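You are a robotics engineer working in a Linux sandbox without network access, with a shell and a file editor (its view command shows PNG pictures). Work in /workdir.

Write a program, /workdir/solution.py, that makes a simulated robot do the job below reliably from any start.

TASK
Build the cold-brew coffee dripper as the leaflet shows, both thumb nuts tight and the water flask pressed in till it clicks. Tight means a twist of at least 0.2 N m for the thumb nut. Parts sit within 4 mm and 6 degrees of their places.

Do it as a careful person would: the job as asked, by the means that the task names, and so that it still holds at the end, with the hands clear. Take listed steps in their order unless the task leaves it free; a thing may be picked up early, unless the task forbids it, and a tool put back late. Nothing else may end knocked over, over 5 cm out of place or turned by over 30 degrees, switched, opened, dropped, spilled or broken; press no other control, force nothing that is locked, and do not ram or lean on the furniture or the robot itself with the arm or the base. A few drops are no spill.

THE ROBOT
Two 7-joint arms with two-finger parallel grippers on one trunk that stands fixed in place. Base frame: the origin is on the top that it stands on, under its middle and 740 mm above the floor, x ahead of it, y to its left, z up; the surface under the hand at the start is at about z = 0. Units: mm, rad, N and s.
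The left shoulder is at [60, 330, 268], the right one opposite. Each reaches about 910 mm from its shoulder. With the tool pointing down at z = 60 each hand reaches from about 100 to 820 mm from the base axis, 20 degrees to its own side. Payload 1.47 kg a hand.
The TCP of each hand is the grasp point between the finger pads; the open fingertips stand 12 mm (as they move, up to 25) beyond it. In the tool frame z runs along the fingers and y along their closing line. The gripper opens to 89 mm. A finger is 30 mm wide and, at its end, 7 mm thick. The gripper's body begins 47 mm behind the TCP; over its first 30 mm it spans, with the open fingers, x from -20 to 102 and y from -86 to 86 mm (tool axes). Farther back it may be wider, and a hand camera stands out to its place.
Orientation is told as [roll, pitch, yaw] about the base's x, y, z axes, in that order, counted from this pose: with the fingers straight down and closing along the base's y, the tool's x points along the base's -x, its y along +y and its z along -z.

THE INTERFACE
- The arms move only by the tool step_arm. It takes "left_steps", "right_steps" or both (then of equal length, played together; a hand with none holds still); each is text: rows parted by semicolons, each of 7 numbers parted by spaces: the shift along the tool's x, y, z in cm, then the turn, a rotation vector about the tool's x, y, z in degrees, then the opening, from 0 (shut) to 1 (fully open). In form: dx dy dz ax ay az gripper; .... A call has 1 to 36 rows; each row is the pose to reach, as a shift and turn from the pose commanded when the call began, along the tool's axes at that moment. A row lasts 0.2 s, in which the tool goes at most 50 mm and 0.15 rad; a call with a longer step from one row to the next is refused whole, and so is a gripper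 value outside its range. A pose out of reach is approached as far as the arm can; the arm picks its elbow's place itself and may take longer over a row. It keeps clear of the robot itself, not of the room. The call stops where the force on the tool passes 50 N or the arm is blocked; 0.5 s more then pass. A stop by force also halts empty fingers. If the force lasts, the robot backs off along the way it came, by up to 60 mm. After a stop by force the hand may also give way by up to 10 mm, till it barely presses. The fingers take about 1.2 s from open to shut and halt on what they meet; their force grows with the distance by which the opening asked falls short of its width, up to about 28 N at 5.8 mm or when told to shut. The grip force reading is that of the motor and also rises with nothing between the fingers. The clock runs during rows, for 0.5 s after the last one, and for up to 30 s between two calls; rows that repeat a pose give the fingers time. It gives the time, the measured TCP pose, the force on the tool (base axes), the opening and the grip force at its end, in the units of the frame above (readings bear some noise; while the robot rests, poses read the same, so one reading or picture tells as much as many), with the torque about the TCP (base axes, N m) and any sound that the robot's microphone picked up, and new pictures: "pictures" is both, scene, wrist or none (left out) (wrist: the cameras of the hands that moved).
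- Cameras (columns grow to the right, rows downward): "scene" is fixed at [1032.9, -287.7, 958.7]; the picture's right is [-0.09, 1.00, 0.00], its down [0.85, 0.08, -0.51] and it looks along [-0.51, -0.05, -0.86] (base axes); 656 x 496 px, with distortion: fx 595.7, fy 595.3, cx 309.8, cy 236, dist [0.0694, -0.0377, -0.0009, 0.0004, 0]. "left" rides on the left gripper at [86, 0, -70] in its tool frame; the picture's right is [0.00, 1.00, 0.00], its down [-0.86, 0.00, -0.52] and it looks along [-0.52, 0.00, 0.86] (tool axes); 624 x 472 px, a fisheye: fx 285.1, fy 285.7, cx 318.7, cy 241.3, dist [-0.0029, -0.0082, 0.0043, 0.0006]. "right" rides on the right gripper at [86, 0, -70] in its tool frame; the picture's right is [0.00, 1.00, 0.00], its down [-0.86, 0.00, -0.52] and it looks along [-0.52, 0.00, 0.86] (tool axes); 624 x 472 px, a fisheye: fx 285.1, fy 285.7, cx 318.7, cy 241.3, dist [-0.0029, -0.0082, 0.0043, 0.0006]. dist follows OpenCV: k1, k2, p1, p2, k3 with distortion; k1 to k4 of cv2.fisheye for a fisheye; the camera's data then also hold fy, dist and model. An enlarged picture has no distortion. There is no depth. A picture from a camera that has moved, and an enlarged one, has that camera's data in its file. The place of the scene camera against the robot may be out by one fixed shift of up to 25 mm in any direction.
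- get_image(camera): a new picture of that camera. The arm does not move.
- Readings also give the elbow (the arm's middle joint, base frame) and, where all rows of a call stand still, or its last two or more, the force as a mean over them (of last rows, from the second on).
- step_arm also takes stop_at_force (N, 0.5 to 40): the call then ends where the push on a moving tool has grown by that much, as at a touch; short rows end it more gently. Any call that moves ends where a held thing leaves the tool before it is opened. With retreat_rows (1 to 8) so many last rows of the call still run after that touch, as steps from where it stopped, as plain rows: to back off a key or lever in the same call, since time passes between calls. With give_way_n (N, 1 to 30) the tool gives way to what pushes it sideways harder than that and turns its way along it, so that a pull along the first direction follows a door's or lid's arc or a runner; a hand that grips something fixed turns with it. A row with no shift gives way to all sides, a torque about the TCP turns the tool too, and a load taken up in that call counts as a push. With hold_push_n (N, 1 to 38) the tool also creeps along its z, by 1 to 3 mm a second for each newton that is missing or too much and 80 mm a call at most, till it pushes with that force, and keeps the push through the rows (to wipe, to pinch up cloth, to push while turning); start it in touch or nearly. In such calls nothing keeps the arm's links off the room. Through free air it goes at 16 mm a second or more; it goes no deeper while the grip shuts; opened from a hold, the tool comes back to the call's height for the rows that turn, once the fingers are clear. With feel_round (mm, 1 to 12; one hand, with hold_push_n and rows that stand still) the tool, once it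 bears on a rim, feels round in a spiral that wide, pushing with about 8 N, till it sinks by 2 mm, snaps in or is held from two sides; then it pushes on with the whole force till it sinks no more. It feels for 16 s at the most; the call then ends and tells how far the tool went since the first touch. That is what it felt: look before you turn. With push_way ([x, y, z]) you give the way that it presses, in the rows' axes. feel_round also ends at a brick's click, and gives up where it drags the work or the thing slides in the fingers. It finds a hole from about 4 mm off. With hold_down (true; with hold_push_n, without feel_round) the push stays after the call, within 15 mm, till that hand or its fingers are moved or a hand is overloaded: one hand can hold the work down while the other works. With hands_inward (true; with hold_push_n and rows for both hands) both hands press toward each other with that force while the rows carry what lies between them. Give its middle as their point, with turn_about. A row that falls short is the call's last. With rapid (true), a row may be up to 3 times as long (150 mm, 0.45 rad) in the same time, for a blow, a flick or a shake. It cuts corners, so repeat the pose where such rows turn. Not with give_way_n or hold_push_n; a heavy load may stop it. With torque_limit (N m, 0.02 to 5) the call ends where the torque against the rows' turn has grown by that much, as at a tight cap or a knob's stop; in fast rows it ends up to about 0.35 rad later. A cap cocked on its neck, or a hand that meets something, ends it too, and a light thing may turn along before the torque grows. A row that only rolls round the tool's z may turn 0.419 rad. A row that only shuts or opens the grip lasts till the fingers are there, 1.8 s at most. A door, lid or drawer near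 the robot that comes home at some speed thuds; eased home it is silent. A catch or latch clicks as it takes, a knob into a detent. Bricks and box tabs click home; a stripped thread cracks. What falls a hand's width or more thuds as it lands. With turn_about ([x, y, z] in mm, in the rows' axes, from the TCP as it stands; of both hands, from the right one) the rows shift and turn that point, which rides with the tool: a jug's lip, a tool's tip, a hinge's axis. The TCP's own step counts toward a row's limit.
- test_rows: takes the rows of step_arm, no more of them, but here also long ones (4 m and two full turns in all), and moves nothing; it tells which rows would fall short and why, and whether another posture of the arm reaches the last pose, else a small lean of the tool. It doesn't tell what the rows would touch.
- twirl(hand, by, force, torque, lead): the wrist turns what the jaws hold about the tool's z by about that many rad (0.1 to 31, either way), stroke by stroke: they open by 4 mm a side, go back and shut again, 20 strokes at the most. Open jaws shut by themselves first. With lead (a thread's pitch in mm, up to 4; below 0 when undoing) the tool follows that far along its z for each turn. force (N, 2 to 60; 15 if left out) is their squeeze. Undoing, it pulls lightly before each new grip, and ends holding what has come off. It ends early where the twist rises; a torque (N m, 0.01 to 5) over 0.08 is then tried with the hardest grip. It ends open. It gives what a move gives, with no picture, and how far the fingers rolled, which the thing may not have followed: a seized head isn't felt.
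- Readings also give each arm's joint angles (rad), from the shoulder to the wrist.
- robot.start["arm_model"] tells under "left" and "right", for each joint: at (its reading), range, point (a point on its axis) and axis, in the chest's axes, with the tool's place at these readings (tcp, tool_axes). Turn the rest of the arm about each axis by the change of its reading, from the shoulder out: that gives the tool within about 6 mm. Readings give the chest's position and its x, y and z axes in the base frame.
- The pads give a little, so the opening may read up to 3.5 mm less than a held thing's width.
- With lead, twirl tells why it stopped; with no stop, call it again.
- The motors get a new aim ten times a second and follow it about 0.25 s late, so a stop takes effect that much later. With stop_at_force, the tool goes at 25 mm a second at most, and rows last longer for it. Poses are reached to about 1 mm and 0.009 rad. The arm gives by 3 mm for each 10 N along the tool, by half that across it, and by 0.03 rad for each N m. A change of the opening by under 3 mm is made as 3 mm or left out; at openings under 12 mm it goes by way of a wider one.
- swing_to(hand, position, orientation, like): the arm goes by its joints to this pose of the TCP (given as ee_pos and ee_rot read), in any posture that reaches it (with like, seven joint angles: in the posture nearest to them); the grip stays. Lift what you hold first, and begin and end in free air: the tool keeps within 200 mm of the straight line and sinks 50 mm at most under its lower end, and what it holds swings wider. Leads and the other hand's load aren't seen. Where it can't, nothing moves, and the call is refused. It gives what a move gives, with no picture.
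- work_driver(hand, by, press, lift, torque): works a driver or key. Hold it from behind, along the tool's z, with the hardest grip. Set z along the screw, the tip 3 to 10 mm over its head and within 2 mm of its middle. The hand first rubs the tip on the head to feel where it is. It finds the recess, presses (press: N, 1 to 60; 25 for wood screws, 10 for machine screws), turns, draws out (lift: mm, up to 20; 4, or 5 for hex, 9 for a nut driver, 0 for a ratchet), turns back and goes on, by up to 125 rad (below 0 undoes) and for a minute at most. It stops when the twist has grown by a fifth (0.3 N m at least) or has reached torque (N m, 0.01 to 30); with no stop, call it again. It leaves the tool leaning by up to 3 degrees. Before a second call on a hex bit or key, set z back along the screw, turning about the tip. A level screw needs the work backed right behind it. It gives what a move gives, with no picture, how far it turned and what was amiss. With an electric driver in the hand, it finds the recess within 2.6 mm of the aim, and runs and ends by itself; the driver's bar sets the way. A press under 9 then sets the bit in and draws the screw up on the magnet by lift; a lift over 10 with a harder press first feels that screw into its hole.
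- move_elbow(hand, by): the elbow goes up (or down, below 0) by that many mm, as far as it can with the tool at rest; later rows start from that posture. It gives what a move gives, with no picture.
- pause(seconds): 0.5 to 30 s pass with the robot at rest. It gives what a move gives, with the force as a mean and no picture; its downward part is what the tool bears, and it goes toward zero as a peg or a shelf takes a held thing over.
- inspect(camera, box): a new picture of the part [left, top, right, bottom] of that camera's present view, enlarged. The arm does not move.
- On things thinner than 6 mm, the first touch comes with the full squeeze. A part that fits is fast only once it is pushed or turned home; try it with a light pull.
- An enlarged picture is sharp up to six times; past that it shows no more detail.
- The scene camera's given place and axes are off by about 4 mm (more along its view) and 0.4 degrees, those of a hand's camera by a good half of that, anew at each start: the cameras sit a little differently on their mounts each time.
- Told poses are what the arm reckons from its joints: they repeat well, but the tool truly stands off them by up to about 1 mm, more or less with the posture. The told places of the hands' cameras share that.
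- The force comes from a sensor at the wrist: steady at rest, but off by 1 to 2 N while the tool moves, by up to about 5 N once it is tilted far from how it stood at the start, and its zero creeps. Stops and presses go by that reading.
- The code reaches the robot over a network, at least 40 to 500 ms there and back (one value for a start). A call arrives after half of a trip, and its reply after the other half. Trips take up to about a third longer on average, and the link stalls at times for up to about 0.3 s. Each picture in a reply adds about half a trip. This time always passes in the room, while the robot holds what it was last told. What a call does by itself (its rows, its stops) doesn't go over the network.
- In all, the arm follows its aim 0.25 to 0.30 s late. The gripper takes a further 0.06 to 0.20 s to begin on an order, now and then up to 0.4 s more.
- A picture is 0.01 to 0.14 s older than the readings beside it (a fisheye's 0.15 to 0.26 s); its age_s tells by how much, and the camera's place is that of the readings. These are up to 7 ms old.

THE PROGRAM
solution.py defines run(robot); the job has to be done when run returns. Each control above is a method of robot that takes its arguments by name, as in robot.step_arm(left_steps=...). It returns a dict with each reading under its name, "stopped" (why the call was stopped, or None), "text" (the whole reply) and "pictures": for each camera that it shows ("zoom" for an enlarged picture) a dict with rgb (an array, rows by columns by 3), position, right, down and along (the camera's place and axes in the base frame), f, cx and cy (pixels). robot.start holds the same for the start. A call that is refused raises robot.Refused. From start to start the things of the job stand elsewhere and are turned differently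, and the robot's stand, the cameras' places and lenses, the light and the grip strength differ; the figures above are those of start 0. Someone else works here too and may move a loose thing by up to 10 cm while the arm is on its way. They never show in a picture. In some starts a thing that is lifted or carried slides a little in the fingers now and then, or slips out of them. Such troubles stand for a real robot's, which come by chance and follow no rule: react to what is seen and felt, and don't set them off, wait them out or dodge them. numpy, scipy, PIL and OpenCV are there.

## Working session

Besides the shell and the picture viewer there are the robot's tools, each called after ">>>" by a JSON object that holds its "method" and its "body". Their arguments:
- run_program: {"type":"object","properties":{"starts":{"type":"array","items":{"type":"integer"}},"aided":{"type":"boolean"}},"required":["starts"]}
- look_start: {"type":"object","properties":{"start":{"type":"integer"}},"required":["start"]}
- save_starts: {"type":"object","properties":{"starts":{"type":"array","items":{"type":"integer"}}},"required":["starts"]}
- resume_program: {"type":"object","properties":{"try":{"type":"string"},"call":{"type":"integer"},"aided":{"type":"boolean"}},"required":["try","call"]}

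Start 0 reads:
time: 0.0
left_ee_pos: [462.0, -18.3, 364.9]
left_ee_rot: [0.002, 0.002, 0.0]
left_contact_force: [-0.1, -0.1, 0.0]
left_torque: [0.01, -0.01, 0.0]
left_finger_gap: 88.8
left_gripper_force: 0.0
left_joint angles: [0.511, 0.213, 0.241, 1.391, -0.051, 1.545, -2.395]
left_elbow: [151.1, 264.1, 544.1]
right_ee_pos: [404.9, -496.9, 285.1]
right_ee_rot: [0.0, -0.002, 0.0]
right_contact_force: [0.0, 0.0, 0.0]
right_torque: [0.01, -0.01, 0.0]
right_finger_gap: 88.8
right_gripper_force: 0.0
right_joint angles: [-1.082, -0.384, 0.541, 2.199, 0.202, 1.281, 2.508]
right_elbow: [52.2, -256.9, 556.9]
chest position: [0.0, -0.0, 268.0]
chest axes: [[1.0, 0.0002, 0.0], [-0.0002, 1.0, 0.0], [0.0, 0.0, 1.0]]
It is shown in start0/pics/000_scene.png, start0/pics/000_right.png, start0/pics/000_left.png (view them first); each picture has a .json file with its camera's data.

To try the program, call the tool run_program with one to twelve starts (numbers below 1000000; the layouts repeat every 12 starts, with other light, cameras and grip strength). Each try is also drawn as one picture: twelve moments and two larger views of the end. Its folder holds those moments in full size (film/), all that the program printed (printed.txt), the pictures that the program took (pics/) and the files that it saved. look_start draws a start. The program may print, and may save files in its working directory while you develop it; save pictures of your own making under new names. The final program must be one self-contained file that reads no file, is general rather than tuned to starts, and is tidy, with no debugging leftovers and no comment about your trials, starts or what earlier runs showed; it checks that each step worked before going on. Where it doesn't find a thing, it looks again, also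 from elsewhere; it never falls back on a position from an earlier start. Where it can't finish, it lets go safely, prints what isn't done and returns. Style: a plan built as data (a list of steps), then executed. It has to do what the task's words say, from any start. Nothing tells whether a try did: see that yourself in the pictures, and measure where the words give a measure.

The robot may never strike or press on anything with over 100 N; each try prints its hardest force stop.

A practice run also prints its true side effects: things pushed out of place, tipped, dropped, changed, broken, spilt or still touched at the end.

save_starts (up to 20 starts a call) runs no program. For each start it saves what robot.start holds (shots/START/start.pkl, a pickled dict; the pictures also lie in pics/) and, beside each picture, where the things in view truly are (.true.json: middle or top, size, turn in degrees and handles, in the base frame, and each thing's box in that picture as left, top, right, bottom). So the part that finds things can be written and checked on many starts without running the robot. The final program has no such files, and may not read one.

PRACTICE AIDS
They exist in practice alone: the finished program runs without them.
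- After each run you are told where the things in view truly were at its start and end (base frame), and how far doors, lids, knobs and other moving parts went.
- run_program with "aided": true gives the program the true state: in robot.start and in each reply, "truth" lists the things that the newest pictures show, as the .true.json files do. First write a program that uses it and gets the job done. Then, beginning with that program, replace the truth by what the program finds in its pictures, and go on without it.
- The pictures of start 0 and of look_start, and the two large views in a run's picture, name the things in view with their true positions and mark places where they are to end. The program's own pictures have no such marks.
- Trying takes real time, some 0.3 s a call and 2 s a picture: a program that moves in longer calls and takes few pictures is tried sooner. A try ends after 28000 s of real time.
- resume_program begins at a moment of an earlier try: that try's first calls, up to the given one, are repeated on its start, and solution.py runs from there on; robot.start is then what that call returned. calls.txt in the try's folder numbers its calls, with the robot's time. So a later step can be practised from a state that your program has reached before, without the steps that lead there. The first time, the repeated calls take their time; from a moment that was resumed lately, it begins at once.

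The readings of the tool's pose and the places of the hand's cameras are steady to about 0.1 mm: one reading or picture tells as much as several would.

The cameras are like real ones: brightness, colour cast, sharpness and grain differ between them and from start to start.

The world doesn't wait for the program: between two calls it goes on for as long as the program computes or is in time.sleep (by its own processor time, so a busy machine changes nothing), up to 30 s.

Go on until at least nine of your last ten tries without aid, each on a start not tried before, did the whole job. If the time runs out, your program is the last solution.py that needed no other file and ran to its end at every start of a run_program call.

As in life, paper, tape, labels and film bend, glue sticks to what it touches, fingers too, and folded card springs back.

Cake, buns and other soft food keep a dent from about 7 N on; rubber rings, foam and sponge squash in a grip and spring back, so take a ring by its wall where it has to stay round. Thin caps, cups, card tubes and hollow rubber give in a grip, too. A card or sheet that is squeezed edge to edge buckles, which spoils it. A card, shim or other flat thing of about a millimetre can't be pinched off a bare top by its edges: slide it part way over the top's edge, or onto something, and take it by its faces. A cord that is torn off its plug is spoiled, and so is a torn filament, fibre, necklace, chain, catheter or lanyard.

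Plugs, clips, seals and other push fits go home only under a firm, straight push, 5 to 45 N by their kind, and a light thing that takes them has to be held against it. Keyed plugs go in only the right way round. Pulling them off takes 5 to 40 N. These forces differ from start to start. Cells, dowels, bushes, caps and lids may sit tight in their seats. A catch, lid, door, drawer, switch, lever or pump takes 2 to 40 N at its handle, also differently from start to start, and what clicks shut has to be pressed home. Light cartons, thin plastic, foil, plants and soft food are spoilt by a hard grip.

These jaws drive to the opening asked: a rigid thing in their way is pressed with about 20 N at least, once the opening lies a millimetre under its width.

```bash
cd /workdir; ls -laR . | head -50; cat start0/pics/*.json; nproc; free -g; python3 -c "import cv2, scipy, numpy; print(cv2.__version__, scipy.__version__, numpy.__version__)"; pip list 2>/dev/null
```

```text
.:
total 16
drwxr-xr-x  4 agent agent 4096 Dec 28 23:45 .
drwxr-xr-x 22 root  root  4096 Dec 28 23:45 ..
drwxr-xr-x  2 agent agent 4096 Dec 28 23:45 pics
drwxr-xr-x  3 agent agent 4096 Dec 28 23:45 start0

./pics:
total 8
drwxr-xr-x 2 agent agent 4096 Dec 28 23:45 .
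drwxr-xr-x 4 agent agent 4096 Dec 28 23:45 ..

./start0:
total 12
drwxr-xr-x 3 agent agent 4096 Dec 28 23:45 .
drwxr-xr-x 4 agent agent 4096 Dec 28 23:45 ..
drwxr-xr-x 2 agent agent 4096 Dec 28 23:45 pics

./start0/pics:
total 1412
drwxr-xr-x 2 agent agent   4096 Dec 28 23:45 .
drwxr-xr-x 3 agent agent   4096 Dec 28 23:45 ..
-rw-r--r-- 1 agent agent    269 Jan  1  1970 000_left.json
-rw-r--r-- 1 agent agent 427629 Jan  1  1970 000_left.png
-rw-r--r-- 1 agent agent    271 Jan  1  1970 000_right.json
-rw-r--r-- 1 agent agent 466368 Jan  1  1970 000_right.png
-rw-r--r-- 1 agent agent    276 Jan  1  1970 000_scene.json
-rw-r--r-- 1 agent agent 527882 Jan  1  1970 000_scene.png
{"position": [377.7, -18.5, 435.7], "right": [0.0006, 1.0, 0.0008], "down": [0.8566, -0.0009, 0.5159], "along": [0.5159, 0.0004, -0.8566], "f": 285.1, "cx": 318.7, "cy": 241.3, "fy": 285.7, "dist": [-0.0029, -0.0082, 0.0043, 0.0006], "model": "fisheye", "age_s": 0.241}{"position": [320.5, -497.8, 355.7], "right": [0.0001, 1.0, -0.0003], "down": [0.8553, 0.0002, 0.5181], "along": [0.5181, -0.0003, -0.8553], "f": 285.1, "cx": 318.7, "cy": 241.3, "fy": 285.7, "dist": [-0.0029, -0.0082, 0.0043, 0.0006], "model": "fisheye", "age_s": 0.261}{"position": [1032.9, -287.7, 958.7], "right": [-0.0937, 0.9956, 0.0], "down": [0.8543, 0.0804, -0.5136], "along": [-0.5113, -0.0481, -0.8581], "f": 595.7, "cx": 309.8, "cy": 236.0, "fy": 595.3, "dist": [0.0694, -0.0377, -0.0009, 0.0004, 0], "model": "radial", "age_s": 0.095}2
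               total        used        free      shared  buff/cache   available
Mem:               3           0           3           0           0           3
Swap:              0           0           0
4.12.0 1.16.1 2.3.5
```

View /workdir/start0/pics/000_scene.png

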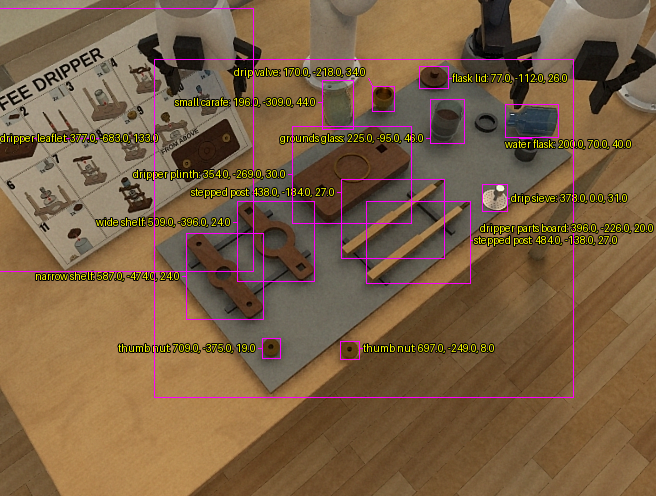

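View /workdir/start0/pics/000_right.png

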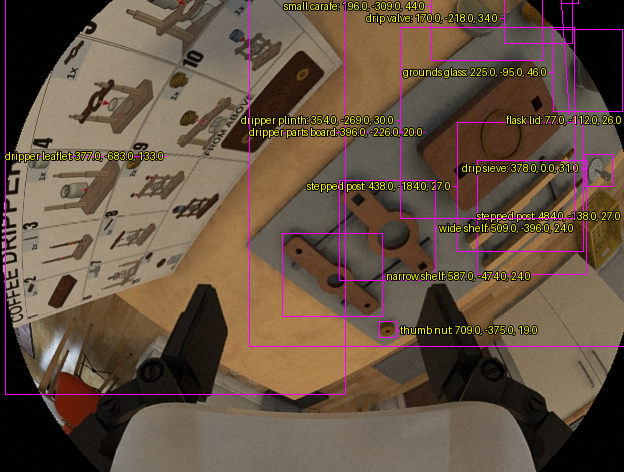

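View /workdir/start0/pics/000_left.png

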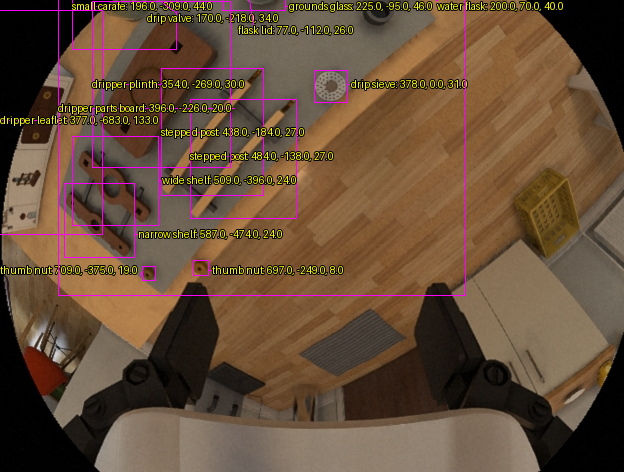

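>>> {"method": "save_starts", "body": {"starts": [0,1,2,3,4,5,6,7,8,9,10,11]}}

```text
shots/0: start.pkl, pics/000_scene.true.json, pics/000_right.true.json, pics/000_left.true.json
shots/1: start.pkl, pics/000_scene.true.json, pics/000_right.true.json, pics/000_left.true.json
shots/2: start.pkl, pics/000_scene.true.json, pics/000_right.true.json, pics/000_left.true.json
shots/3: start.pkl, pics/000_scene.true.json, pics/000_right.true.json, pics/000_left.true.json
shots/4: start.pkl, pics/000_scene.true.json, pics/000_right.true.json, pics/000_left.true.json
shots/5: start.pkl, pics/000_scene.true.json, pics/000_right.true.json, pics/000_left.true.json
shots/6: start.pkl, pics/000_scene.true.json, pics/000_right.true.json, pics/000_left.true.json
shots/7: start.pkl, pics/000_scene.true.json, pics/000_right.true.json, pics/000_left.true.json
shots/8: start.pkl, pics/000_scene.true.json, pics/000_right.true.json, pics/000_left.true.json
shots/9: start.pkl, pics/000_scene.true.json, pics/000_right.true.json, pics/000_left.true.json
shots/10: start.pkl, pics/000_scene.true.json, pics/000_right.true.json, pics/000_left.true.json
shots/11: start.pkl, pics/000_scene.true.json, pics/000_right.true.json, pics/000_left.true.json
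```

>>> {"method": "look_start", "body": {"start": 1}}

```text
time: 0.0
left_ee_pos: [317.2, -43.7, 370.3]
left_ee_rot: [-0.002, -0.003, -0.003]
left_contact_force: [0.0, -0.1, -0.1]
left_torque: [0.01, 0.0, 0.0]
left_finger_gap: 88.9
left_gripper_force: 0.1
left_joint angles: [0.899, -0.077, 0.068, 1.719, 0.003, 1.497, -2.18]
left_elbow: [76.0, 304.9, 564.1]
right_ee_pos: [346.9, -539.1, 354.1]
right_ee_rot: [0.0, -0.002, -0.002]
right_contact_force: [0.0, 0.0, 0.0]
right_torque: [0.01, -0.01, 0.0]
right_finger_gap: 88.9
right_gripper_force: 0.1
right_joint angles: [-0.953, -0.431, 0.25, 2.082, 0.105, 1.477, 2.407]
right_elbow: [26.9, -261.0, 555.9]
chest position: [0.0, -0.1, 267.9]
chest axes: [[1.0, 0.0, 0.0], [0.0, 1.0, 0.0], [0.0, 0.0, 1.0]]
pictures: runs/002_start1/pics/000_scene.png, runs/002_start1/pics/000_right.png, runs/002_start1/pics/000_left.png
```

```bash
cd /workdir; cat shots/0/pics/000_scene.true.json; echo; ls shots/0/pics; python3 -c "
import pickle
d=pickle.load(open('shots/0/start.pkl','rb'))
for k,v in d.items():
    if k=='pictures':
        for c,p in v.items(): print(c,{a:(b if a!='rgb' else b.shape) for a,b in p.items()})
    else: print(k,v)
"
```

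```text
{"time_s": 0.0, "things": [{"name": "stepped post", "centre": [438.0, -184.0, 27.0], "size": [16.0, 16.0, 246.0], "yaw": 51.0, "tilt": 90, "foot_top_z": [19.0, 35.0], "box": [341, 179, 444, 258]}, {"name": "stepped post", "centre": [484.0, -138.0, 27.0], "size": [16.0, 16.0, 246.0], "yaw": 51.0, "tilt": 90, "foot_top_z": [19.0, 35.0], "box": [366, 201, 470, 283]}, {"name": "small carafe", "centre": [196.0, -309.0, 44.0], "size": [58.0, 58.0, 79.0], "yaw": 161.0, "tilt": 13, "foot_top_z": [-3.0, 91.0], "box": [322, 80, 353, 129]}, {"name": "wide shelf", "centre": [509.0, -396.0, 24.0], "size": [190.0, 74.0, 10.0], "yaw": -135.0, "tilt": 0, "foot_top_z": [19.0, 29.0], "box": [237, 201, 314, 281]}, {"name": "grounds glass", "centre": [225.0, -95.0, 46.0], "size": [55.0, 55.0, 70.0], "yaw": 175.0, "tilt": 0, "foot_top_z": [11.0, 81.0], "box": [430, 99, 464, 143]}, {"name": "drip sieve", "centre": [378.0, 0.0, 31.0], "size": [46.0, 46.0, 40.0], "yaw": -56.0, "tilt": 0, "foot_top_z": [11.0, 51.0], "box": [482, 184, 507, 211]}, {"name": "narrow shelf", "centre": [587.0, -474.0, 24.0], "size": [190.0, 54.0, 10.0], "yaw": -135.0, "tilt": 0, "foot_top_z": [19.0, 29.0], "box": [186, 233, 263, 319]}, {"name": "drip valve", "centre": [170.0, -218.0, 34.0], "size": [42.0, 42.0, 46.0], "yaw": -98.0, "tilt": 0, "foot_top_z": [11.0, 57.0], "box": [372, 86, 394, 111]}, {"name": "flask lid", "centre": [77.0, -112.0, 26.0], "size": [58.0, 58.0, 30.0], "yaw": 15.0, "tilt": 0, "foot_top_z": [11.0, 41.0], "box": [419, 66, 448, 88]}, {"name": "thumb nut", "centre": [709.0, -375.0, 19.0], "size": [27.0, 27.0, 16.0], "yaw": -100.0, "tilt": 0, "foot_top_z": [11.0, 27.0], "box": [262, 338, 280, 358]}, {"name": "thumb nut", "centre": [697.0, -249.0, 8.0], "size": [27.0, 27.0, 16.0], "yaw": 62.0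, "tilt": 0, "foot_top_z": [0.0, 16.0], "box": [340, 341, 359, 359]}, {"name": "water flask", "centre": [200.0, 70.0, 40.0], "size": [58.0, 58.0, 85.0], "yaw": -165.0, "tilt": 90, "foot_top_z": [11.0, 69.0], "box": [505, 104, 558, 137]}, {"name": "dripper leaflet", "centre": [377.0, -683.0, 133.0], "size": [420.0, 193.0, 265.0], "yaw": 137.0, "tilt": 0, "foot_top_z": [0.0, 265.0], "box": [-40, 8, 253, 271]}, {"name": "dripper plinth", "centre": [354.0, -269.0, 30.0], "size": [210.0, 110.0, 38.0], "yaw": 135.0, "tilt": 0, "foot_top_z": [11.0, 49.0], "box": [292, 126, 411, 223]}, {"name": "dripper parts board", "centre": [396.0, -226.0, 20.0], "size": [740.0, 340.0, 39.0], "yaw": 135.0, "tilt": 0, "foot_top_z": [0.0, 39.0], "box": [154, 59, 573, 397]}]}
000_left.json
000_left.png
000_left.true.json
000_right.json
000_right.png
000_right.true.json
000_scene.json
000_scene.png
000_scene.true.json
stopped None
text time: 0.0
left_ee_pos: [462.0, -18.3, 364.9]
left_ee_rot: [0.002, 0.002, 0.0]
left_contact_force: [-0.1, -0.1, 0.0]
left_torque: [0.01, -0.01, 0.0]
left_finger_gap: 88.8
left_gripper_force: 0.0
left_joint angles: [0.511, 0.213, 0.241, 1.391, -0.051, 1.545, -2.395]
left_elbow: [151.1, 264.1, 544.1]
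right_ee_pos: [404.9, -496.9, 285.1]
right_ee_rot: [0.0, -0.002, 0.0]
right_contact_force: [0.0, 0.0, 0.0]
right_torque: [0.01, -0.01, 0.0]
right_finger_gap: 88.8
right_gripper_force: 0.0
right_joint angles: [-1.082, -0.384, 0.541, 2.199, 0.202, 1.281, 2.508]
right_elbow: [52.2, -256.9, 556.9]
chest position: [0.0, -0.0, 268.0]
chest axes: [[1.0, 0.0002, 0.0], [-0.0002, 1.0, 0.0], [0.0, 0.0, 1.0]]
time 0.0
left_ee_pos [462.0, -18.3, 364.9]
left_ee_rot [0.002, 0.002, 0.0]
left_contact_force [-0.1, -0.1, 0.0]
left_torque [0.01, -0.01, 0.0]
left_finger_gap 88.8
left_gripper_force 0.0
left_joint angles [0.511, 0.213, 0.241, 1.391, -0.051, 1.545, -2.395]
left_elbow [151.1, 264.1, 544.1]
right_ee_pos [404.9, -496.9, 285.1]
right_ee_rot [0.0, -0.002, 0.0]
right_contact_force [0.0, 0.0, 0.0]
right_torque [0.01, -0.01, 0.0]
right_finger_gap 88.8
right_gripper_force 0.0
right_joint angles [-1.082, -0.384, 0.541, 2.199, 0.202, 1.281, 2.508]
right_elbow [52.2, -256.9, 556.9]
chest position [0.0, -0.0, 268.0]
chest axes [[1.0, 0.0002, 0.0], [-0.0002, 1.0, 0.0], [0.0, 0.0, 1.0]]
scene {'position': array([1032.9, -287.7,  958.7]), 'right': array([-0.0937,  0.9956,  0.    ]), 'down': array([ 0.8543,  0.0804, -0.5136]), 'along': array([-0.5113, -0.0481, -0.8581]), 'f': 595.7, 'cx': 309.8, 'cy': 236.0, 'fy': 595.3, 'dist': array([ 0.0694, -0.0377, -0.0009,  0.0004,  0.    ]), 'model': 'radial', 'age_s': 0.095, 'rgb': (496, 656, 3)}
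right {'position': array([ 320.5, -497.8,  355.7]), 'right': array([ 1.e-04,  1.e+00, -3.e-04]), 'down': array([8.553e-01, 2.000e-04, 5.181e-01]), 'along': array([ 5.181e-01, -3.000e-04, -8.553e-01]), 'f': 285.1, 'cx': 318.7, 'cy': 241.3, 'fy': 285.7, 'dist': array([-0.0029, -0.0082,  0.0043,  0.0006]), 'model': 'fisheye', 'age_s': 0.261, 'rgb': (472, 624, 3)}
left {'position': array([377.7, -18.5, 435.7]), 'right': array([6.e-04, 1.e+00, 8.e-04]), 'down': array([ 0.8566, -0.0009,  0.5159]), 'along': array([ 5.159e-01,  4.000e-04, -8.566e-01]), 'f': 285.1, 'cx': 318.7, 'cy': 241.3, 'fy': 285.7, 'dist': array([-0.0029, -0.0082,  0.0043,  0.0006]), 'model': 'fisheye', 'age_s': 0.241, 'rgb': (472, 624, 3)}
arm_model {'left': {'at': [0.51103, 0.2131, 0.24051, 1.39068, -0.05044, 1.54549, -2.39477], 'range': [[-3.05433, 3.05433], [-2.02458, 2.05949], [-3.05433, 3.05433], [-0.05236, 3.15905], [-3.05433, 3.05433], [-1.65806, 3.10669], [-3.05433, 3.05433]], 'point': [[60.0, 330.0, 0.0], [60.0, 330.0, 0.0], [114.0, 299.7, 286.4], [151.4, 264.4, 275.6], [406.7, 33.1, 343.8], [406.7, 33.1, 343.8], [462.3, -18.5, 246.6]], 'axis': [[0.0, 0.0, -1.0], [0.489, 0.8723, 0.0], [-0.1844, 0.1034, -0.9774], [0.678, 0.7333, -0.0503], [-0.7331, 0.6796, 0.027], [0.6799, 0.7333, 0.0], [0.0012, -0.0011, 1.0]], 'slides': [False, False, False, False, False, False, False], 'tcp': [462.1, -18.3, 96.8], 'tool_axes': [[-1.0, 0.0007, 0.0012], [0.0007, 1.0, 0.0011], [-0.0012, 0.0011, -1.0]]}, 'right': {'at': [-1.0828, -0.3838, 0.54018, 2.19877, 0.20316, 1.28107, 2.50786], 'range': [[-3.05433, 3.05433], [-2.02458, 2.05949], [-3.05433, 3.05433], [-0.05236, 3.15905], [-3.05433, 3.05433], [-1.65806, 3.10669], [-3.05433, 3.05433]], 'point': [[60.0, -330.0, 0.0], [60.0, -330.0, 0.0], [8.6, -233.1, 271.7], [52.0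, -257.3, 288.6], [343.2, -452.0, 263.8], [343.2, -452.0, 263.8], [404.5, -497.0, 166.8]], 'axis': [[0.0, 0.0, 1.0], [0.8833, 0.4688, 0.0], [-0.1756, 0.3308, 0.9272], [0.5339, 0.8233, -0.1926], [0.7724, -0.5676, -0.2849], [0.5923, 0.8057, 0.0008], [0.0011, 0.0001, -1.0]], 'slides': [False, False, False, False, False, False, False], 'tcp': [404.7, -496.9, 17.0], 'tool_axes': [[-1.0, 0.0003, -0.0011], [0.0003, 1.0, 0.0001], [0.0011, 0.0001, -1.0]]}}
```

```bash
cd /workdir; python3 -c "
from PIL import Image
import numpy as np
for j in range(2):
    W=Image.new('RGB',(656*3,496*2))
    for i in range(6):
        W.paste(Image.open(f'shots/{j*6+i}/pics/000_scene.png'),((i%3)*656,(i//3)*496))
    W.save(f'pics/all{j}.png')
"
```

```text
(no output)
```

View /workdir/pics/all0.png

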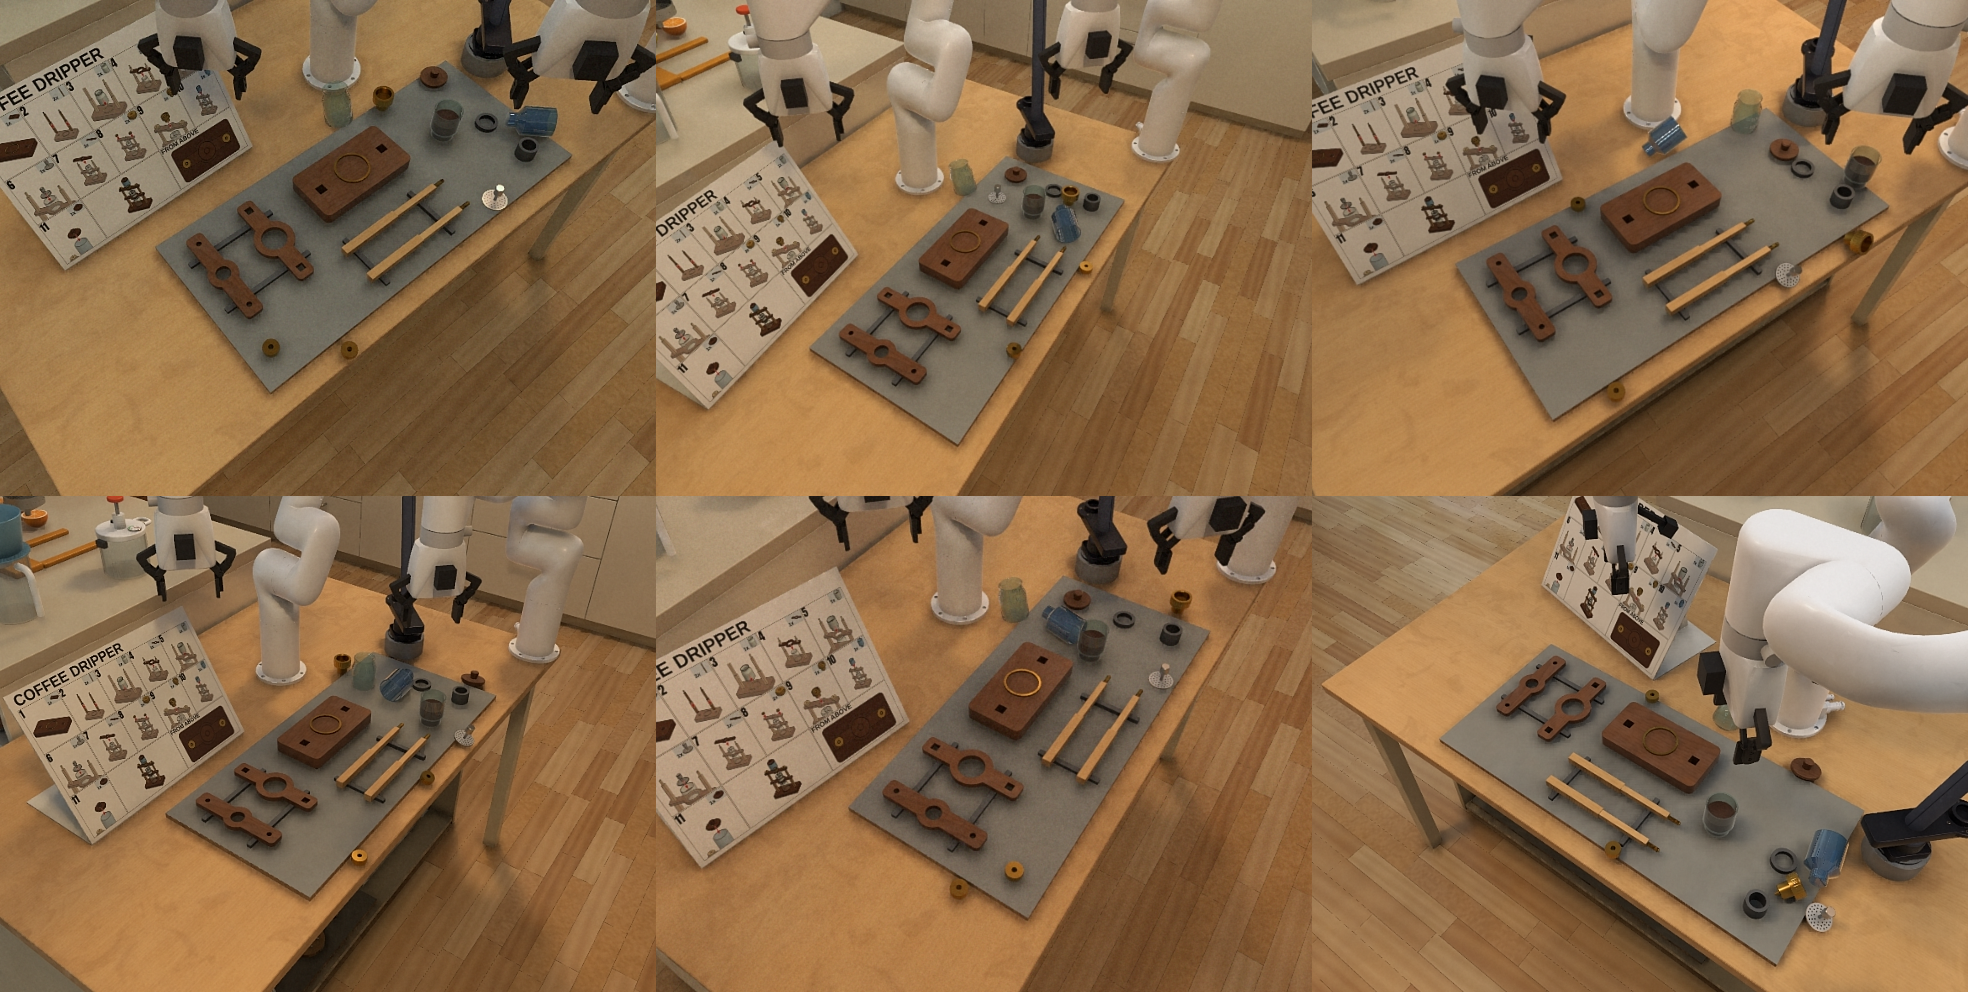

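View /workdir/pics/all1.png

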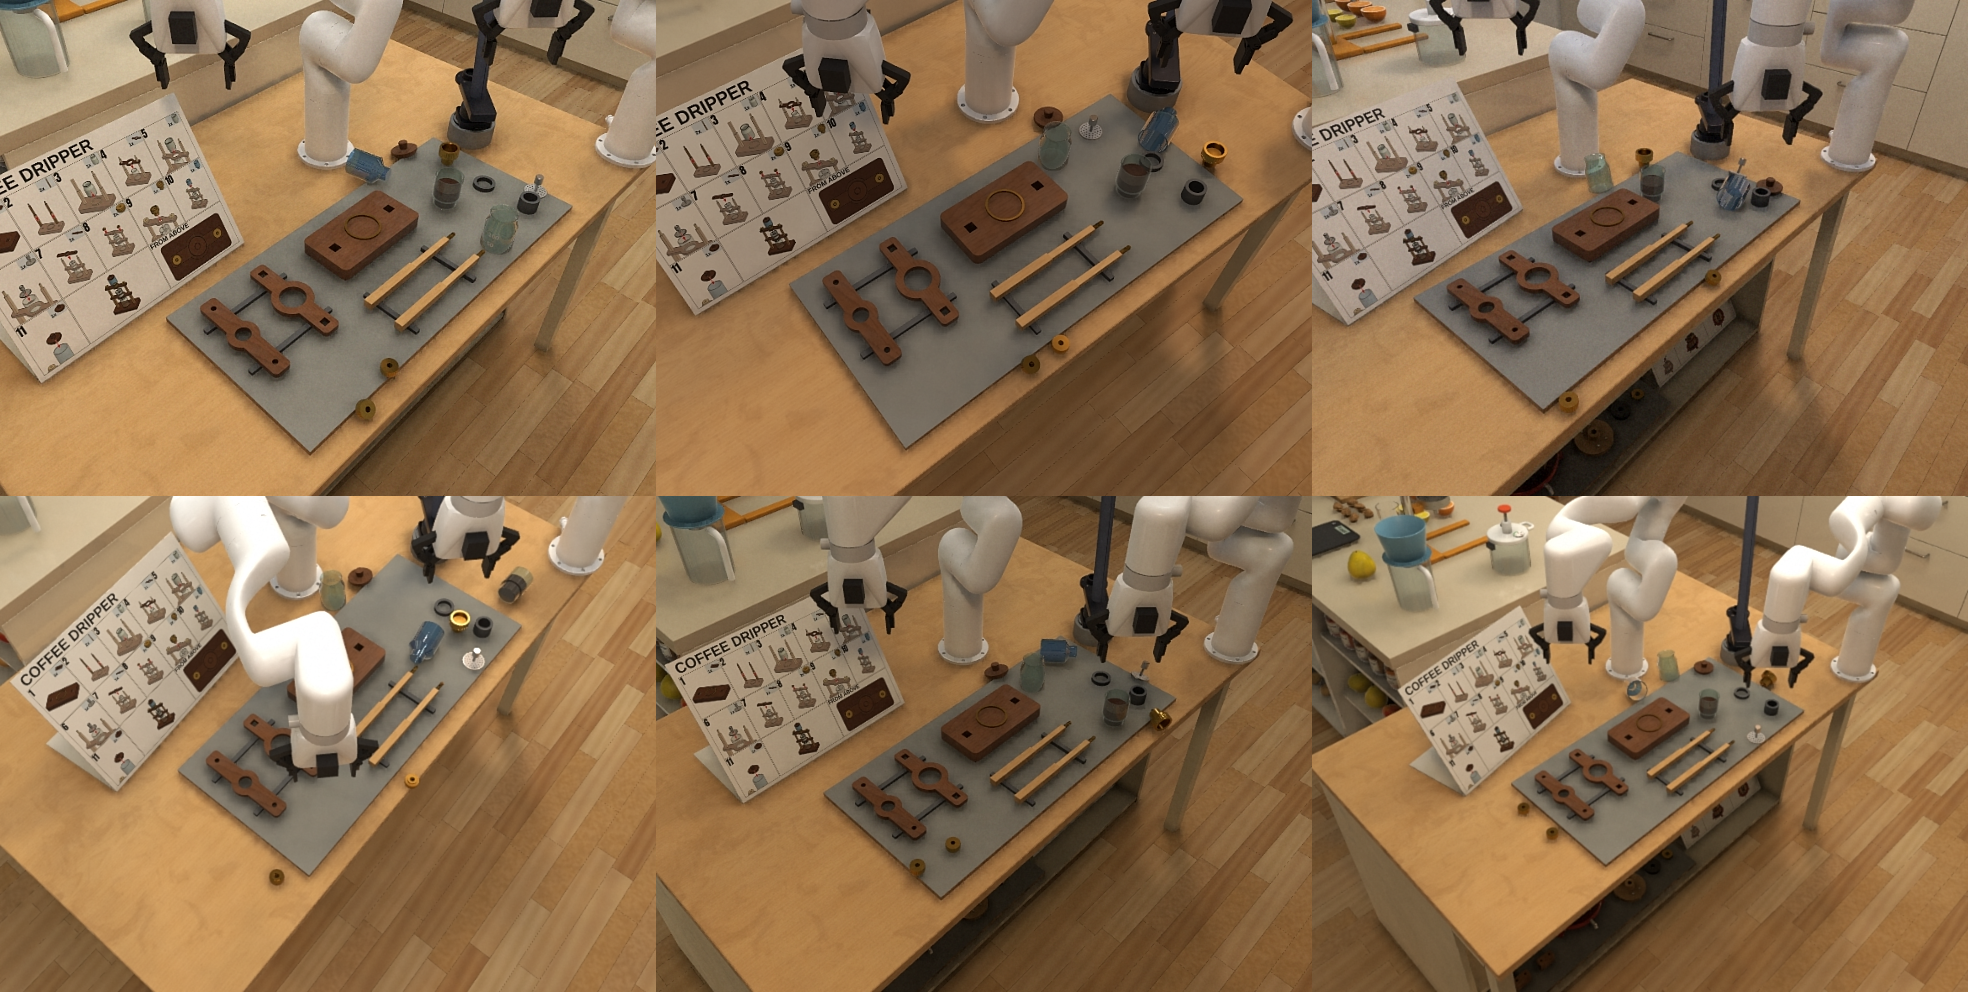

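```bash
cd /workdir; cat > tt.py <<'E'
import json,sys,pickle
for s in range(12):
    T={}
    d=pickle.load(open(f'shots/{s}/start.pkl','rb'))
    print('start',s, d['left_ee_pos'],d['right_ee_pos'], d['pictures']['scene']['position'])
    for t in sorted(json.load(open(f'shots/{s}/pics/000_scene.true.json'))['things'],key=lambda t:t['name']):
        print('   %-20s'%t['name'],t['centre'],t['size'],t['yaw'],t['tilt'])
E
python3 tt.py
```

```text
start 0 [462.0, -18.3, 364.9] [404.9, -496.9, 285.1] [1032.9 -287.7  958.7]
   drip sieve           [378.0, 0.0, 31.0] [46.0, 46.0, 40.0] -56.0 0
   drip valve           [170.0, -218.0, 34.0] [42.0, 42.0, 46.0] -98.0 0
   dripper leaflet      [377.0, -683.0, 133.0] [420.0, 193.0, 265.0] 137.0 0
   dripper parts board  [396.0, -226.0, 20.0] [740.0, 340.0, 39.0] 135.0 0
   dripper plinth       [354.0, -269.0, 30.0] [210.0, 110.0, 38.0] 135.0 0
   flask lid            [77.0, -112.0, 26.0] [58.0, 58.0, 30.0] 15.0 0
   grounds glass        [225.0, -95.0, 46.0] [55.0, 55.0, 70.0] 175.0 0
   narrow shelf         [587.0, -474.0, 24.0] [190.0, 54.0, 10.0] -135.0 0
   small carafe         [196.0, -309.0, 44.0] [58.0, 58.0, 79.0] 161.0 13
   stepped post         [438.0, -184.0, 27.0] [16.0, 16.0, 246.0] 51.0 90
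   stepped post         [484.0, -138.0, 27.0] [16.0, 16.0, 246.0] 51.0 90
   thumb nut            [709.0, -375.0, 19.0] [27.0, 27.0, 16.0] -100.0 0
   thumb nut            [697.0, -249.0, 8.0] [27.0, 27.0, 16.0] 62.0 0
   water flask          [200.0, 70.0, 40.0] [58.0, 58.0, 85.0] -165.0 90
   wide shelf           [509.0, -396.0, 24.0] [190.0, 74.0, 10.0] -135.0 0
start 1 [317.2, -43.7, 370.3] [346.9, -539.1, 354.1] [1160.2 -420.4  878.4]
   drip sieve           [185.0, -153.0, 31.0] [46.0, 46.0, 40.0] -174.0 0
   drip valve           [246.0, 11.0, 34.0] [42.0, 42.0, 46.0] -59.0 0
   dripper leaflet      [402.0, -713.0, 133.0] [420.0, 193.0, 265.0] 140.0 0
   dripper parts board  [396.0, -226.0, 20.0] [740.0, 340.0, 39.0] 135.0 0
   dripper plinth       [354.0, -269.0, 30.0] [210.0, 110.0, 38.0] 135.0 0
   flask lid            [113.0, -85.0, 26.0] [58.0, 58.0, 30.0] 135.0 0
   grounds glass        [262.0, -85.0, 46.0] [55.0, 55.0, 70.0] 135.0 0
   narrow shelf         [587.0, -474.0, 24.0] [190.0, 54.0, 10.0] -135.0 0
   small carafe         [127.0, -230.0, 45.0] [58.0, 58.0, 79.0] -125.0 17
   stepped post         [438.0, -184.0, 27.0] [16.0, 16.0, 246.0] 51.0 90
   stepped post         [484.0, -138.0, 27.0] [16.0, 16.0, 246.0] 51.0 90
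   thumb nut            [450.0, -21.0, 8.0] [27.0, 27.0, 16.0] 45.0 0
   thumb nut            [629.0, -232.0, 19.0] [27.0, 27.0, 16.0] 2.0 0
   water flask          [328.0, -30.0, 40.0] [58.0, 58.0, 85.0] 175.0 90
   wide shelf           [509.0, -396.0, 24.0] [190.0, 74.0, 10.0] -135.0 0
start 2 [463.0, -5.3, 355.0] [440.2, -495.8, 264.8] [1072.7 -215.2  901.5]
   drip sieve           [456.0, -25.0, 27.0] [46.0, 46.0, 40.0] -176.0 23
   drip valve           [356.0, 86.0, 17.0] [42.0, 42.0, 46.0] 23.0 67
   dripper leaflet      [388.0, -686.0, 133.0] [420.0, 193.0, 265.0] 137.0 0
   dripper parts board  [396.0, -226.0, 20.0] [740.0, 340.0, 39.0] 135.0 0
   dripper plinth       [354.0, -269.0, 30.0] [210.0, 110.0, 38.0] 135.0 0
   flask lid            [149.0, -45.0, 26.0] [58.0, 58.0, 30.0] 82.0 0
   grounds glass        [203.0, 93.0, 46.0] [55.0, 55.0, 70.0] 11.0 0
   narrow shelf         [587.0, -474.0, 24.0] [190.0, 54.0, 10.0] -135.0 0
   small carafe         [83.0, -130.0, 50.0] [58.0, 58.0, 79.0] 120.0 0
   stepped post         [438.0, -184.0, 27.0] [16.0, 16.0, 246.0] 52.0 90
   stepped post         [484.0, -138.0, 27.0] [16.0, 16.0, 246.0] 52.0 90
   thumb nut            [371.0, -424.0, 19.0] [27.0, 27.0, 16.0] -159.0 0
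   thumb nut            [718.0, -283.0, 8.0] [27.0, 27.0, 16.0] -159.0 0
   water flask          [178.0, -292.0, 32.0] [58.0, 58.0, 85.0] -112.0 63
   wide shelf           [509.0, -396.0, 24.0] [190.0, 74.0, 10.0] -135.0 0
start 3 [384.4, -73.3, 302.9] [341.9, -519.6, 370.0] [1517.6 -488.6  944.3]
   drip sieve           [403.0, 32.0, 26.0] [46.0, 46.0, 40.0] 128.0 19
   drip valve           [91.0, -181.0, 23.0] [42.0, 42.0, 46.0] -117.0 0
   dripper leaflet      [376.0, -657.0, 133.0] [420.0, 193.0, 265.0] 135.0 0
   dripper parts board  [396.0, -226.0, 20.0] [740.0, 340.0, 39.0] 135.0 0
   dripper plinth       [354.0, -269.0, 30.0] [210.0, 110.0, 38.0] 135.0 0
   flask lid            [185.0, 123.0, 20.0] [58.0, 58.0, 30.0] -166.0 14
   grounds glass        [334.0, -28.0, 46.0] [55.0, 55.0, 70.0] 79.0 0
   narrow shelf         [587.0, -474.0, 24.0] [190.0, 54.0, 10.0] -135.0 0
   small carafe         [165.0, -144.0, 50.0] [58.0, 58.0, 79.0] -52.0 0
   stepped post         [438.0, -184.0, 27.0] [16.0, 16.0, 246.0] 53.0 90
   stepped post         [484.0, -138.0, 27.0] [16.0, 16.0, 246.0] 53.0 90
   thumb nut            [704.0, -268.0, 8.0] [27.0, 27.0, 16.0] 178.0 0
   thumb nut            [516.0, -89.0, 11.0] [27.0, 27.0, 16.0] 130.0 21
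   water flask          [208.0, -67.0, 40.0] [58.0, 58.0, 85.0] 134.0 90
   wide shelf           [509.0, -396.0, 24.0] [190.0, 74.0, 10.0] -135.0 0
start 4 [389.8, -31.7, 306.2] [330.2, -493.2, 370.3] [1121.7 -517.6  899.6]
   drip sieve           [368.0, 2.0, 31.0] [46.0, 46.0, 40.0] -92.0 0
   drip valve           [177.0, 117.0, 23.0] [42.0, 42.0, 46.0] 128.0 0
   dripper leaflet      [404.0, -712.0, 133.0] [420.0, 193.0, 265.0] 123.0 0
   dripper parts board  [396.0, -226.0, 20.0] [740.0, 340.0, 39.0] 135.0 0
   dripper plinth       [354.0, -269.0, 30.0] [210.0, 110.0, 38.0] 135.0 0
   flask lid            [113.0, -85.0, 26.0] [58.0, 58.0, 30.0] 135.0 0
   grounds glass        [274.0, -109.0, 46.0] [55.0, 55.0, 70.0] -136.0 0
   narrow shelf         [587.0, -474.0, 24.0] [190.0, 54.0, 10.0] -135.0 0
   small carafe         [116.0, -227.0, 44.0] [58.0, 58.0, 79.0] -127.0 14
   stepped post         [438.0, -184.0, 27.0] [16.0, 16.0, 246.0] 57.0 90
   stepped post         [484.0, -138.0, 27.0] [16.0, 16.0, 246.0] 57.0 90
   thumb nut            [708.0, -371.0, 19.0] [27.0, 27.0, 16.0] -97.0 0
   thumb nut            [714.0, -457.0, 8.0] [27.0, 27.0, 16.0] 50.0 0
   water flask          [197.0, -146.0, 40.0] [58.0, 58.0, 85.0] -146.0 90
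   wide shelf           [509.0, -396.0, 24.0] [190.0, 74.0, 10.0] -135.0 0
start 5 [318.6, -31.9, 370.6] [403.9, -497.5, 272.4] [548.6 433.2 987.7]
   drip sieve           [160.0, 96.0, 25.0] [46.0, 46.0, 40.0] -120.0 16
   drip valve           [204.0, 48.0, 28.0] [42.0, 42.0, 46.0] 110.0 67
   dripper leaflet      [354.0, -698.0, 133.0] [420.0, 193.0, 265.0] 121.0 0
   dripper parts board  [396.0, -226.0, 20.0] [740.0, 340.0, 39.0] 135.0 0
   dripper plinth       [354.0, -269.0, 30.0] [210.0, 110.0, 38.0] 135.0 0
   flask lid            [88.0, -186.0, 21.0] [58.0, 58.0, 30.0] -43.0 16
   grounds glass        [284.0, -91.0, 46.0] [55.0, 55.0, 70.0] 23.0 0
   narrow shelf         [587.0, -474.0, 24.0] [190.0, 54.0, 10.0] -135.0 0
   small carafe         [190.0, -343.0, 28.0] [58.0, 58.0, 79.0] -36.0 92
   stepped post         [438.0, -184.0, 27.0] [16.0, 16.0, 246.0] 48.0 90
   stepped post         [484.0, -138.0, 27.0] [16.0, 16.0, 246.0] 48.0 90
   thumb nut            [474.0, -68.0, 19.0] [27.0, 27.0, 16.0] 70.0 0
   thumb nut            [343.0, -407.0, 19.0] [27.0, 27.0, 16.0] -152.0 0
   water flask          [134.0, 13.0, 40.0] [58.0, 58.0, 85.0] 144.0 90
   wide shelf           [509.0, -396.0, 24.0] [190.0, 74.0, 10.0] -135.0 0
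start 6 [317.7, -46.0, 370.0] [347.4, -538.5, 348.4] [1213.9 -363.7  840.1]
   drip sieve           [211.0, 93.0, 31.0] [46.0, 46.0, 40.0] -66.0 0
   drip valve           [120.0, -72.0, 34.0] [42.0, 42.0, 46.0] -10.0 0
   dripper leaflet      [440.0, -704.0, 133.0] [420.0, 193.0, 265.0] 137.0 0
   dripper parts board  [396.0, -226.0, 20.0] [740.0, 340.0, 39.0] 135.0 0
   dripper plinth       [354.0, -269.0, 30.0] [210.0, 110.0, 38.0] 135.0 0
   flask lid            [71.0, -160.0, 22.0] [58.0, 58.0, 30.0] -40.0 20
   grounds glass        [246.0, -96.0, 46.0] [55.0, 55.0, 70.0] -102.0 0
   narrow shelf         [587.0, -474.0, 24.0] [190.0, 54.0, 10.0] -135.0 0
   small carafe         [365.0, -20.0, 50.0] [58.0, 58.0, 79.0] 44.0 0
   stepped post         [438.0, -184.0, 27.0] [16.0, 16.0, 246.0] 48.0 90
   stepped post         [484.0, -138.0, 27.0] [16.0, 16.0, 246.0] 48.0 90
   thumb nut            [646.0, -245.0, 19.0] [27.0, 27.0, 16.0] -39.0 0
   thumb nut            [712.0, -287.0, 12.0] [27.0, 27.0, 16.0] 155.0 44
   water flask          [167.0, -241.0, 40.0] [58.0, 58.0, 85.0] -116.0 90
   wide shelf           [509.0, -396.0, 24.0] [190.0, 74.0, 10.0] -135.0 0
start 7 [318.9, -29.6, 370.5] [389.7, -496.6, 284.3] [1053.8 -246.9  986.3]
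   drip sieve           [126.0, -122.0, 31.0] [46.0, 46.0, 40.0] -61.0 0
   drip valve           [173.0, 101.0, 23.0] [42.0, 42.0, 46.0] -108.0 0
   dripper leaflet      [392.0, -665.0, 133.0] [420.0, 193.0, 265.0] 137.0 0
   dripper parts board  [396.0, -226.0, 20.0] [740.0, 340.0, 39.0] 135.0 0
   dripper plinth       [354.0, -269.0, 30.0] [210.0, 110.0, 38.0] 135.0 0
   flask lid            [98.0, -206.0, 17.0] [58.0, 58.0, 30.0] 50.0 5
   grounds glass        [262.0, -49.0, 46.0] [55.0, 55.0, 70.0] 153.0 0
   narrow shelf         [587.0, -474.0, 24.0] [190.0, 54.0, 10.0] -135.0 0
   small carafe         [208.0, -191.0, 50.0] [58.0, 58.0, 79.0] 4.0 0
   stepped post         [438.0, -184.0, 27.0] [16.0, 16.0, 246.0] 50.0 90
   stepped post         [484.0, -138.0, 27.0] [16.0, 16.0, 246.0] 50.0 90
   thumb nut            [586.0, -156.0, 8.0] [27.0, 27.0, 16.0] -168.0 0
   thumb nut            [627.0, -201.0, 11.0] [27.0, 27.0, 16.0] 152.0 22
   water flask          [123.0, 7.0, 40.0] [58.0, 58.0, 85.0] -89.0 90
   wide shelf           [509.0, -396.0, 24.0] [190.0, 74.0, 10.0] -135.0 0
start 8 [462.3, -27.0, 271.4] [317.3, -456.8, 370.1] [1266.2 -278.7  683.9]
   drip sieve           [130.0, 48.0, 27.0] [46.0, 46.0, 40.0] 14.0 27
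   drip valve           [83.0, -175.0, 23.0] [42.0, 42.0, 46.0] 176.0 0
   dripper leaflet      [368.0, -650.0, 133.0] [420.0, 193.0, 265.0] 144.0 0
   dripper parts board  [396.0, -226.0, 20.0] [740.0, 340.0, 39.0] 135.0 0
   dripper plinth       [354.0, -269.0, 30.0] [210.0, 110.0, 38.0] 135.0 0
   flask lid            [212.0, 96.0, 26.0] [58.0, 58.0, 30.0] 147.0 0
   grounds glass        [234.0, -169.0, 46.0] [55.0, 55.0, 70.0] 165.0 0
   narrow shelf         [587.0, -474.0, 24.0] [190.0, 54.0, 10.0] -135.0 0
   small carafe         [178.0, -286.0, 45.0] [58.0, 58.0, 79.0] -22.0 15
   stepped post         [438.0, -184.0, 27.0] [16.0, 16.0, 246.0] 53.0 90
   stepped post         [484.0, -138.0, 27.0] [16.0, 16.0, 246.0] 53.0 90
   thumb nut            [507.0, -81.0, 11.0] [27.0, 27.0, 16.0] 122.0 22
   thumb nut            [767.0, -332.0, 8.0] [27.0, 27.0, 16.0] 25.0 0
   water flask          [250.0, 9.0, 40.0] [58.0, 58.0, 85.0] -169.0 90
   wide shelf           [509.0, -396.0, 24.0] [190.0, 74.0, 10.0] -135.0 0
start 9 [384.6, -74.8, 354.1] [665.1, -330.2, 215.8] [1164.7 -380.2 1263.8]
   drip sieve           [340.0, 29.0, 31.0] [46.0, 46.0, 40.0] 12.0 0
   drip valve           [255.0, 9.0, 34.0] [42.0, 42.0, 46.0] -139.0 0
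   dripper parts board  [396.0, -226.0, 20.0] [740.0, 340.0, 39.0] 135.0 0
   dripper plinth       [354.0, -269.0, 30.0] [210.0, 110.0, 38.0] 135.0 0
   flask lid            [78.0, -183.0, 20.0] [58.0, 58.0, 30.0] -169.0 14
   grounds glass        [157.0, 156.0, 28.0] [55.0, 55.0, 70.0] 46.0 90
   narrow shelf         [587.0, -474.0, 24.0] [190.0, 54.0, 10.0] -135.0 0
   small carafe         [137.0, -255.0, 42.0] [58.0, 58.0, 79.0] -99.0 7
   stepped post         [438.0, -184.0, 27.0] [16.0, 16.0, 246.0] 55.0 90
   stepped post         [484.0, -138.0, 27.0] [16.0, 16.0, 246.0] 55.0 90
   thumb nut            [774.0, -427.0, 8.0] [27.0, 27.0, 16.0] 11.0 180
   thumb nut            [607.0, -149.0, 8.0] [27.0, 27.0, 16.0] 83.0 180
   water flask          [306.0, -76.0, 40.0] [58.0, 58.0, 85.0] -53.0 90
   wide shelf           [509.0, -396.0, 24.0] [190.0, 74.0, 10.0] -135.0 0
start 10 [461.5, -32.4, 300.8] [382.3, -514.6, 305.4] [1427.  -330.9 1066.1]
   drip sieve           [172.0, 92.0, 27.0] [46.0, 46.0, 40.0] -72.0 23
   drip valve           [330.0, 96.0, 23.0] [42.0, 42.0, 46.0] -34.0 95
   dripper leaflet      [343.0, -680.0, 133.0] [420.0, 193.0, 265.0] 135.0 0
   dripper parts board  [396.0, -226.0, 20.0] [740.0, 340.0, 39.0] 135.0 0
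   dripper plinth       [354.0, -269.0, 30.0] [210.0, 110.0, 38.0] 135.0 0
   flask lid            [163.0, -252.0, 22.0] [58.0, 58.0, 30.0] 40.0 20
   grounds glass        [331.0, 0.0, 46.0] [55.0, 55.0, 70.0] -36.0 0
   narrow shelf         [587.0, -474.0, 24.0] [190.0, 54.0, 10.0] -135.0 0
   small carafe         [210.0, -170.0, 50.0] [58.0, 58.0, 79.0] -126.0 0
   stepped post         [438.0, -184.0, 27.0] [16.0, 16.0, 246.0] 58.0 90
   stepped post         [484.0, -138.0, 27.0] [16.0, 16.0, 246.0] 58.0 90
   thumb nut            [673.0, -348.0, 19.0] [27.0, 27.0, 16.0] -8.0 0
   thumb nut            [722.0, -411.0, 19.0] [27.0, 27.0, 16.0] 24.0 0
   water flask          [117.0, -101.0, 40.0] [58.0, 58.0, 85.0] 134.0 90
   wide shelf           [509.0, -396.0, 24.0] [190.0, 74.0, 10.0] -135.0 0
start 11 [462.9, -5.9, 278.5] [413.6, -458.3, 303.3] [1684.7 -305.7 1262.1]
   drip sieve           [368.0, 11.0, 31.0] [46.0, 46.0, 40.0] 165.0 0
   drip valve           [135.0, 67.0, 17.0] [42.0, 42.0, 46.0] 49.0 67
   dripper leaflet      [349.0, -678.0, 133.0] [420.0, 193.0, 265.0] 147.0 0
   dripper parts board  [396.0, -226.0, 20.0] [740.0, 340.0, 39.0] 135.0 0
   dripper plinth       [354.0, -269.0, 30.0] [210.0, 110.0, 38.0] 135.0 0
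   flask lid            [79.0, -106.0, 26.0] [58.0, 58.0, 30.0] -17.0 0
   grounds glass        [279.0, -110.0, 46.0] [55.0, 55.0, 70.0] -125.0 0
   narrow shelf         [587.0, -474.0, 24.0] [190.0, 54.0, 10.0] -135.0 0
   small carafe         [105.0, -212.0, 45.0] [58.0, 58.0, 79.0] 21.0 15
   stepped post         [438.0, -184.0, 27.0] [16.0, 16.0, 246.0] 56.0 90
   stepped post         [484.0, -138.0, 27.0] [16.0, 16.0, 246.0] 56.0 90
   thumb nut            [693.0, -492.0, 8.0] [27.0, 27.0, 16.0] -125.0 0
   thumb nut            [620.0, -567.0, 8.0] [27.0, 27.0, 16.0] -145.0 0
   water flask          [191.0, -309.0, 32.0] [58.0, 58.0, 85.0] -149.0 63
   wide shelf           [509.0, -396.0, 24.0] [190.0, 74.0, 10.0] -135.0 0
```

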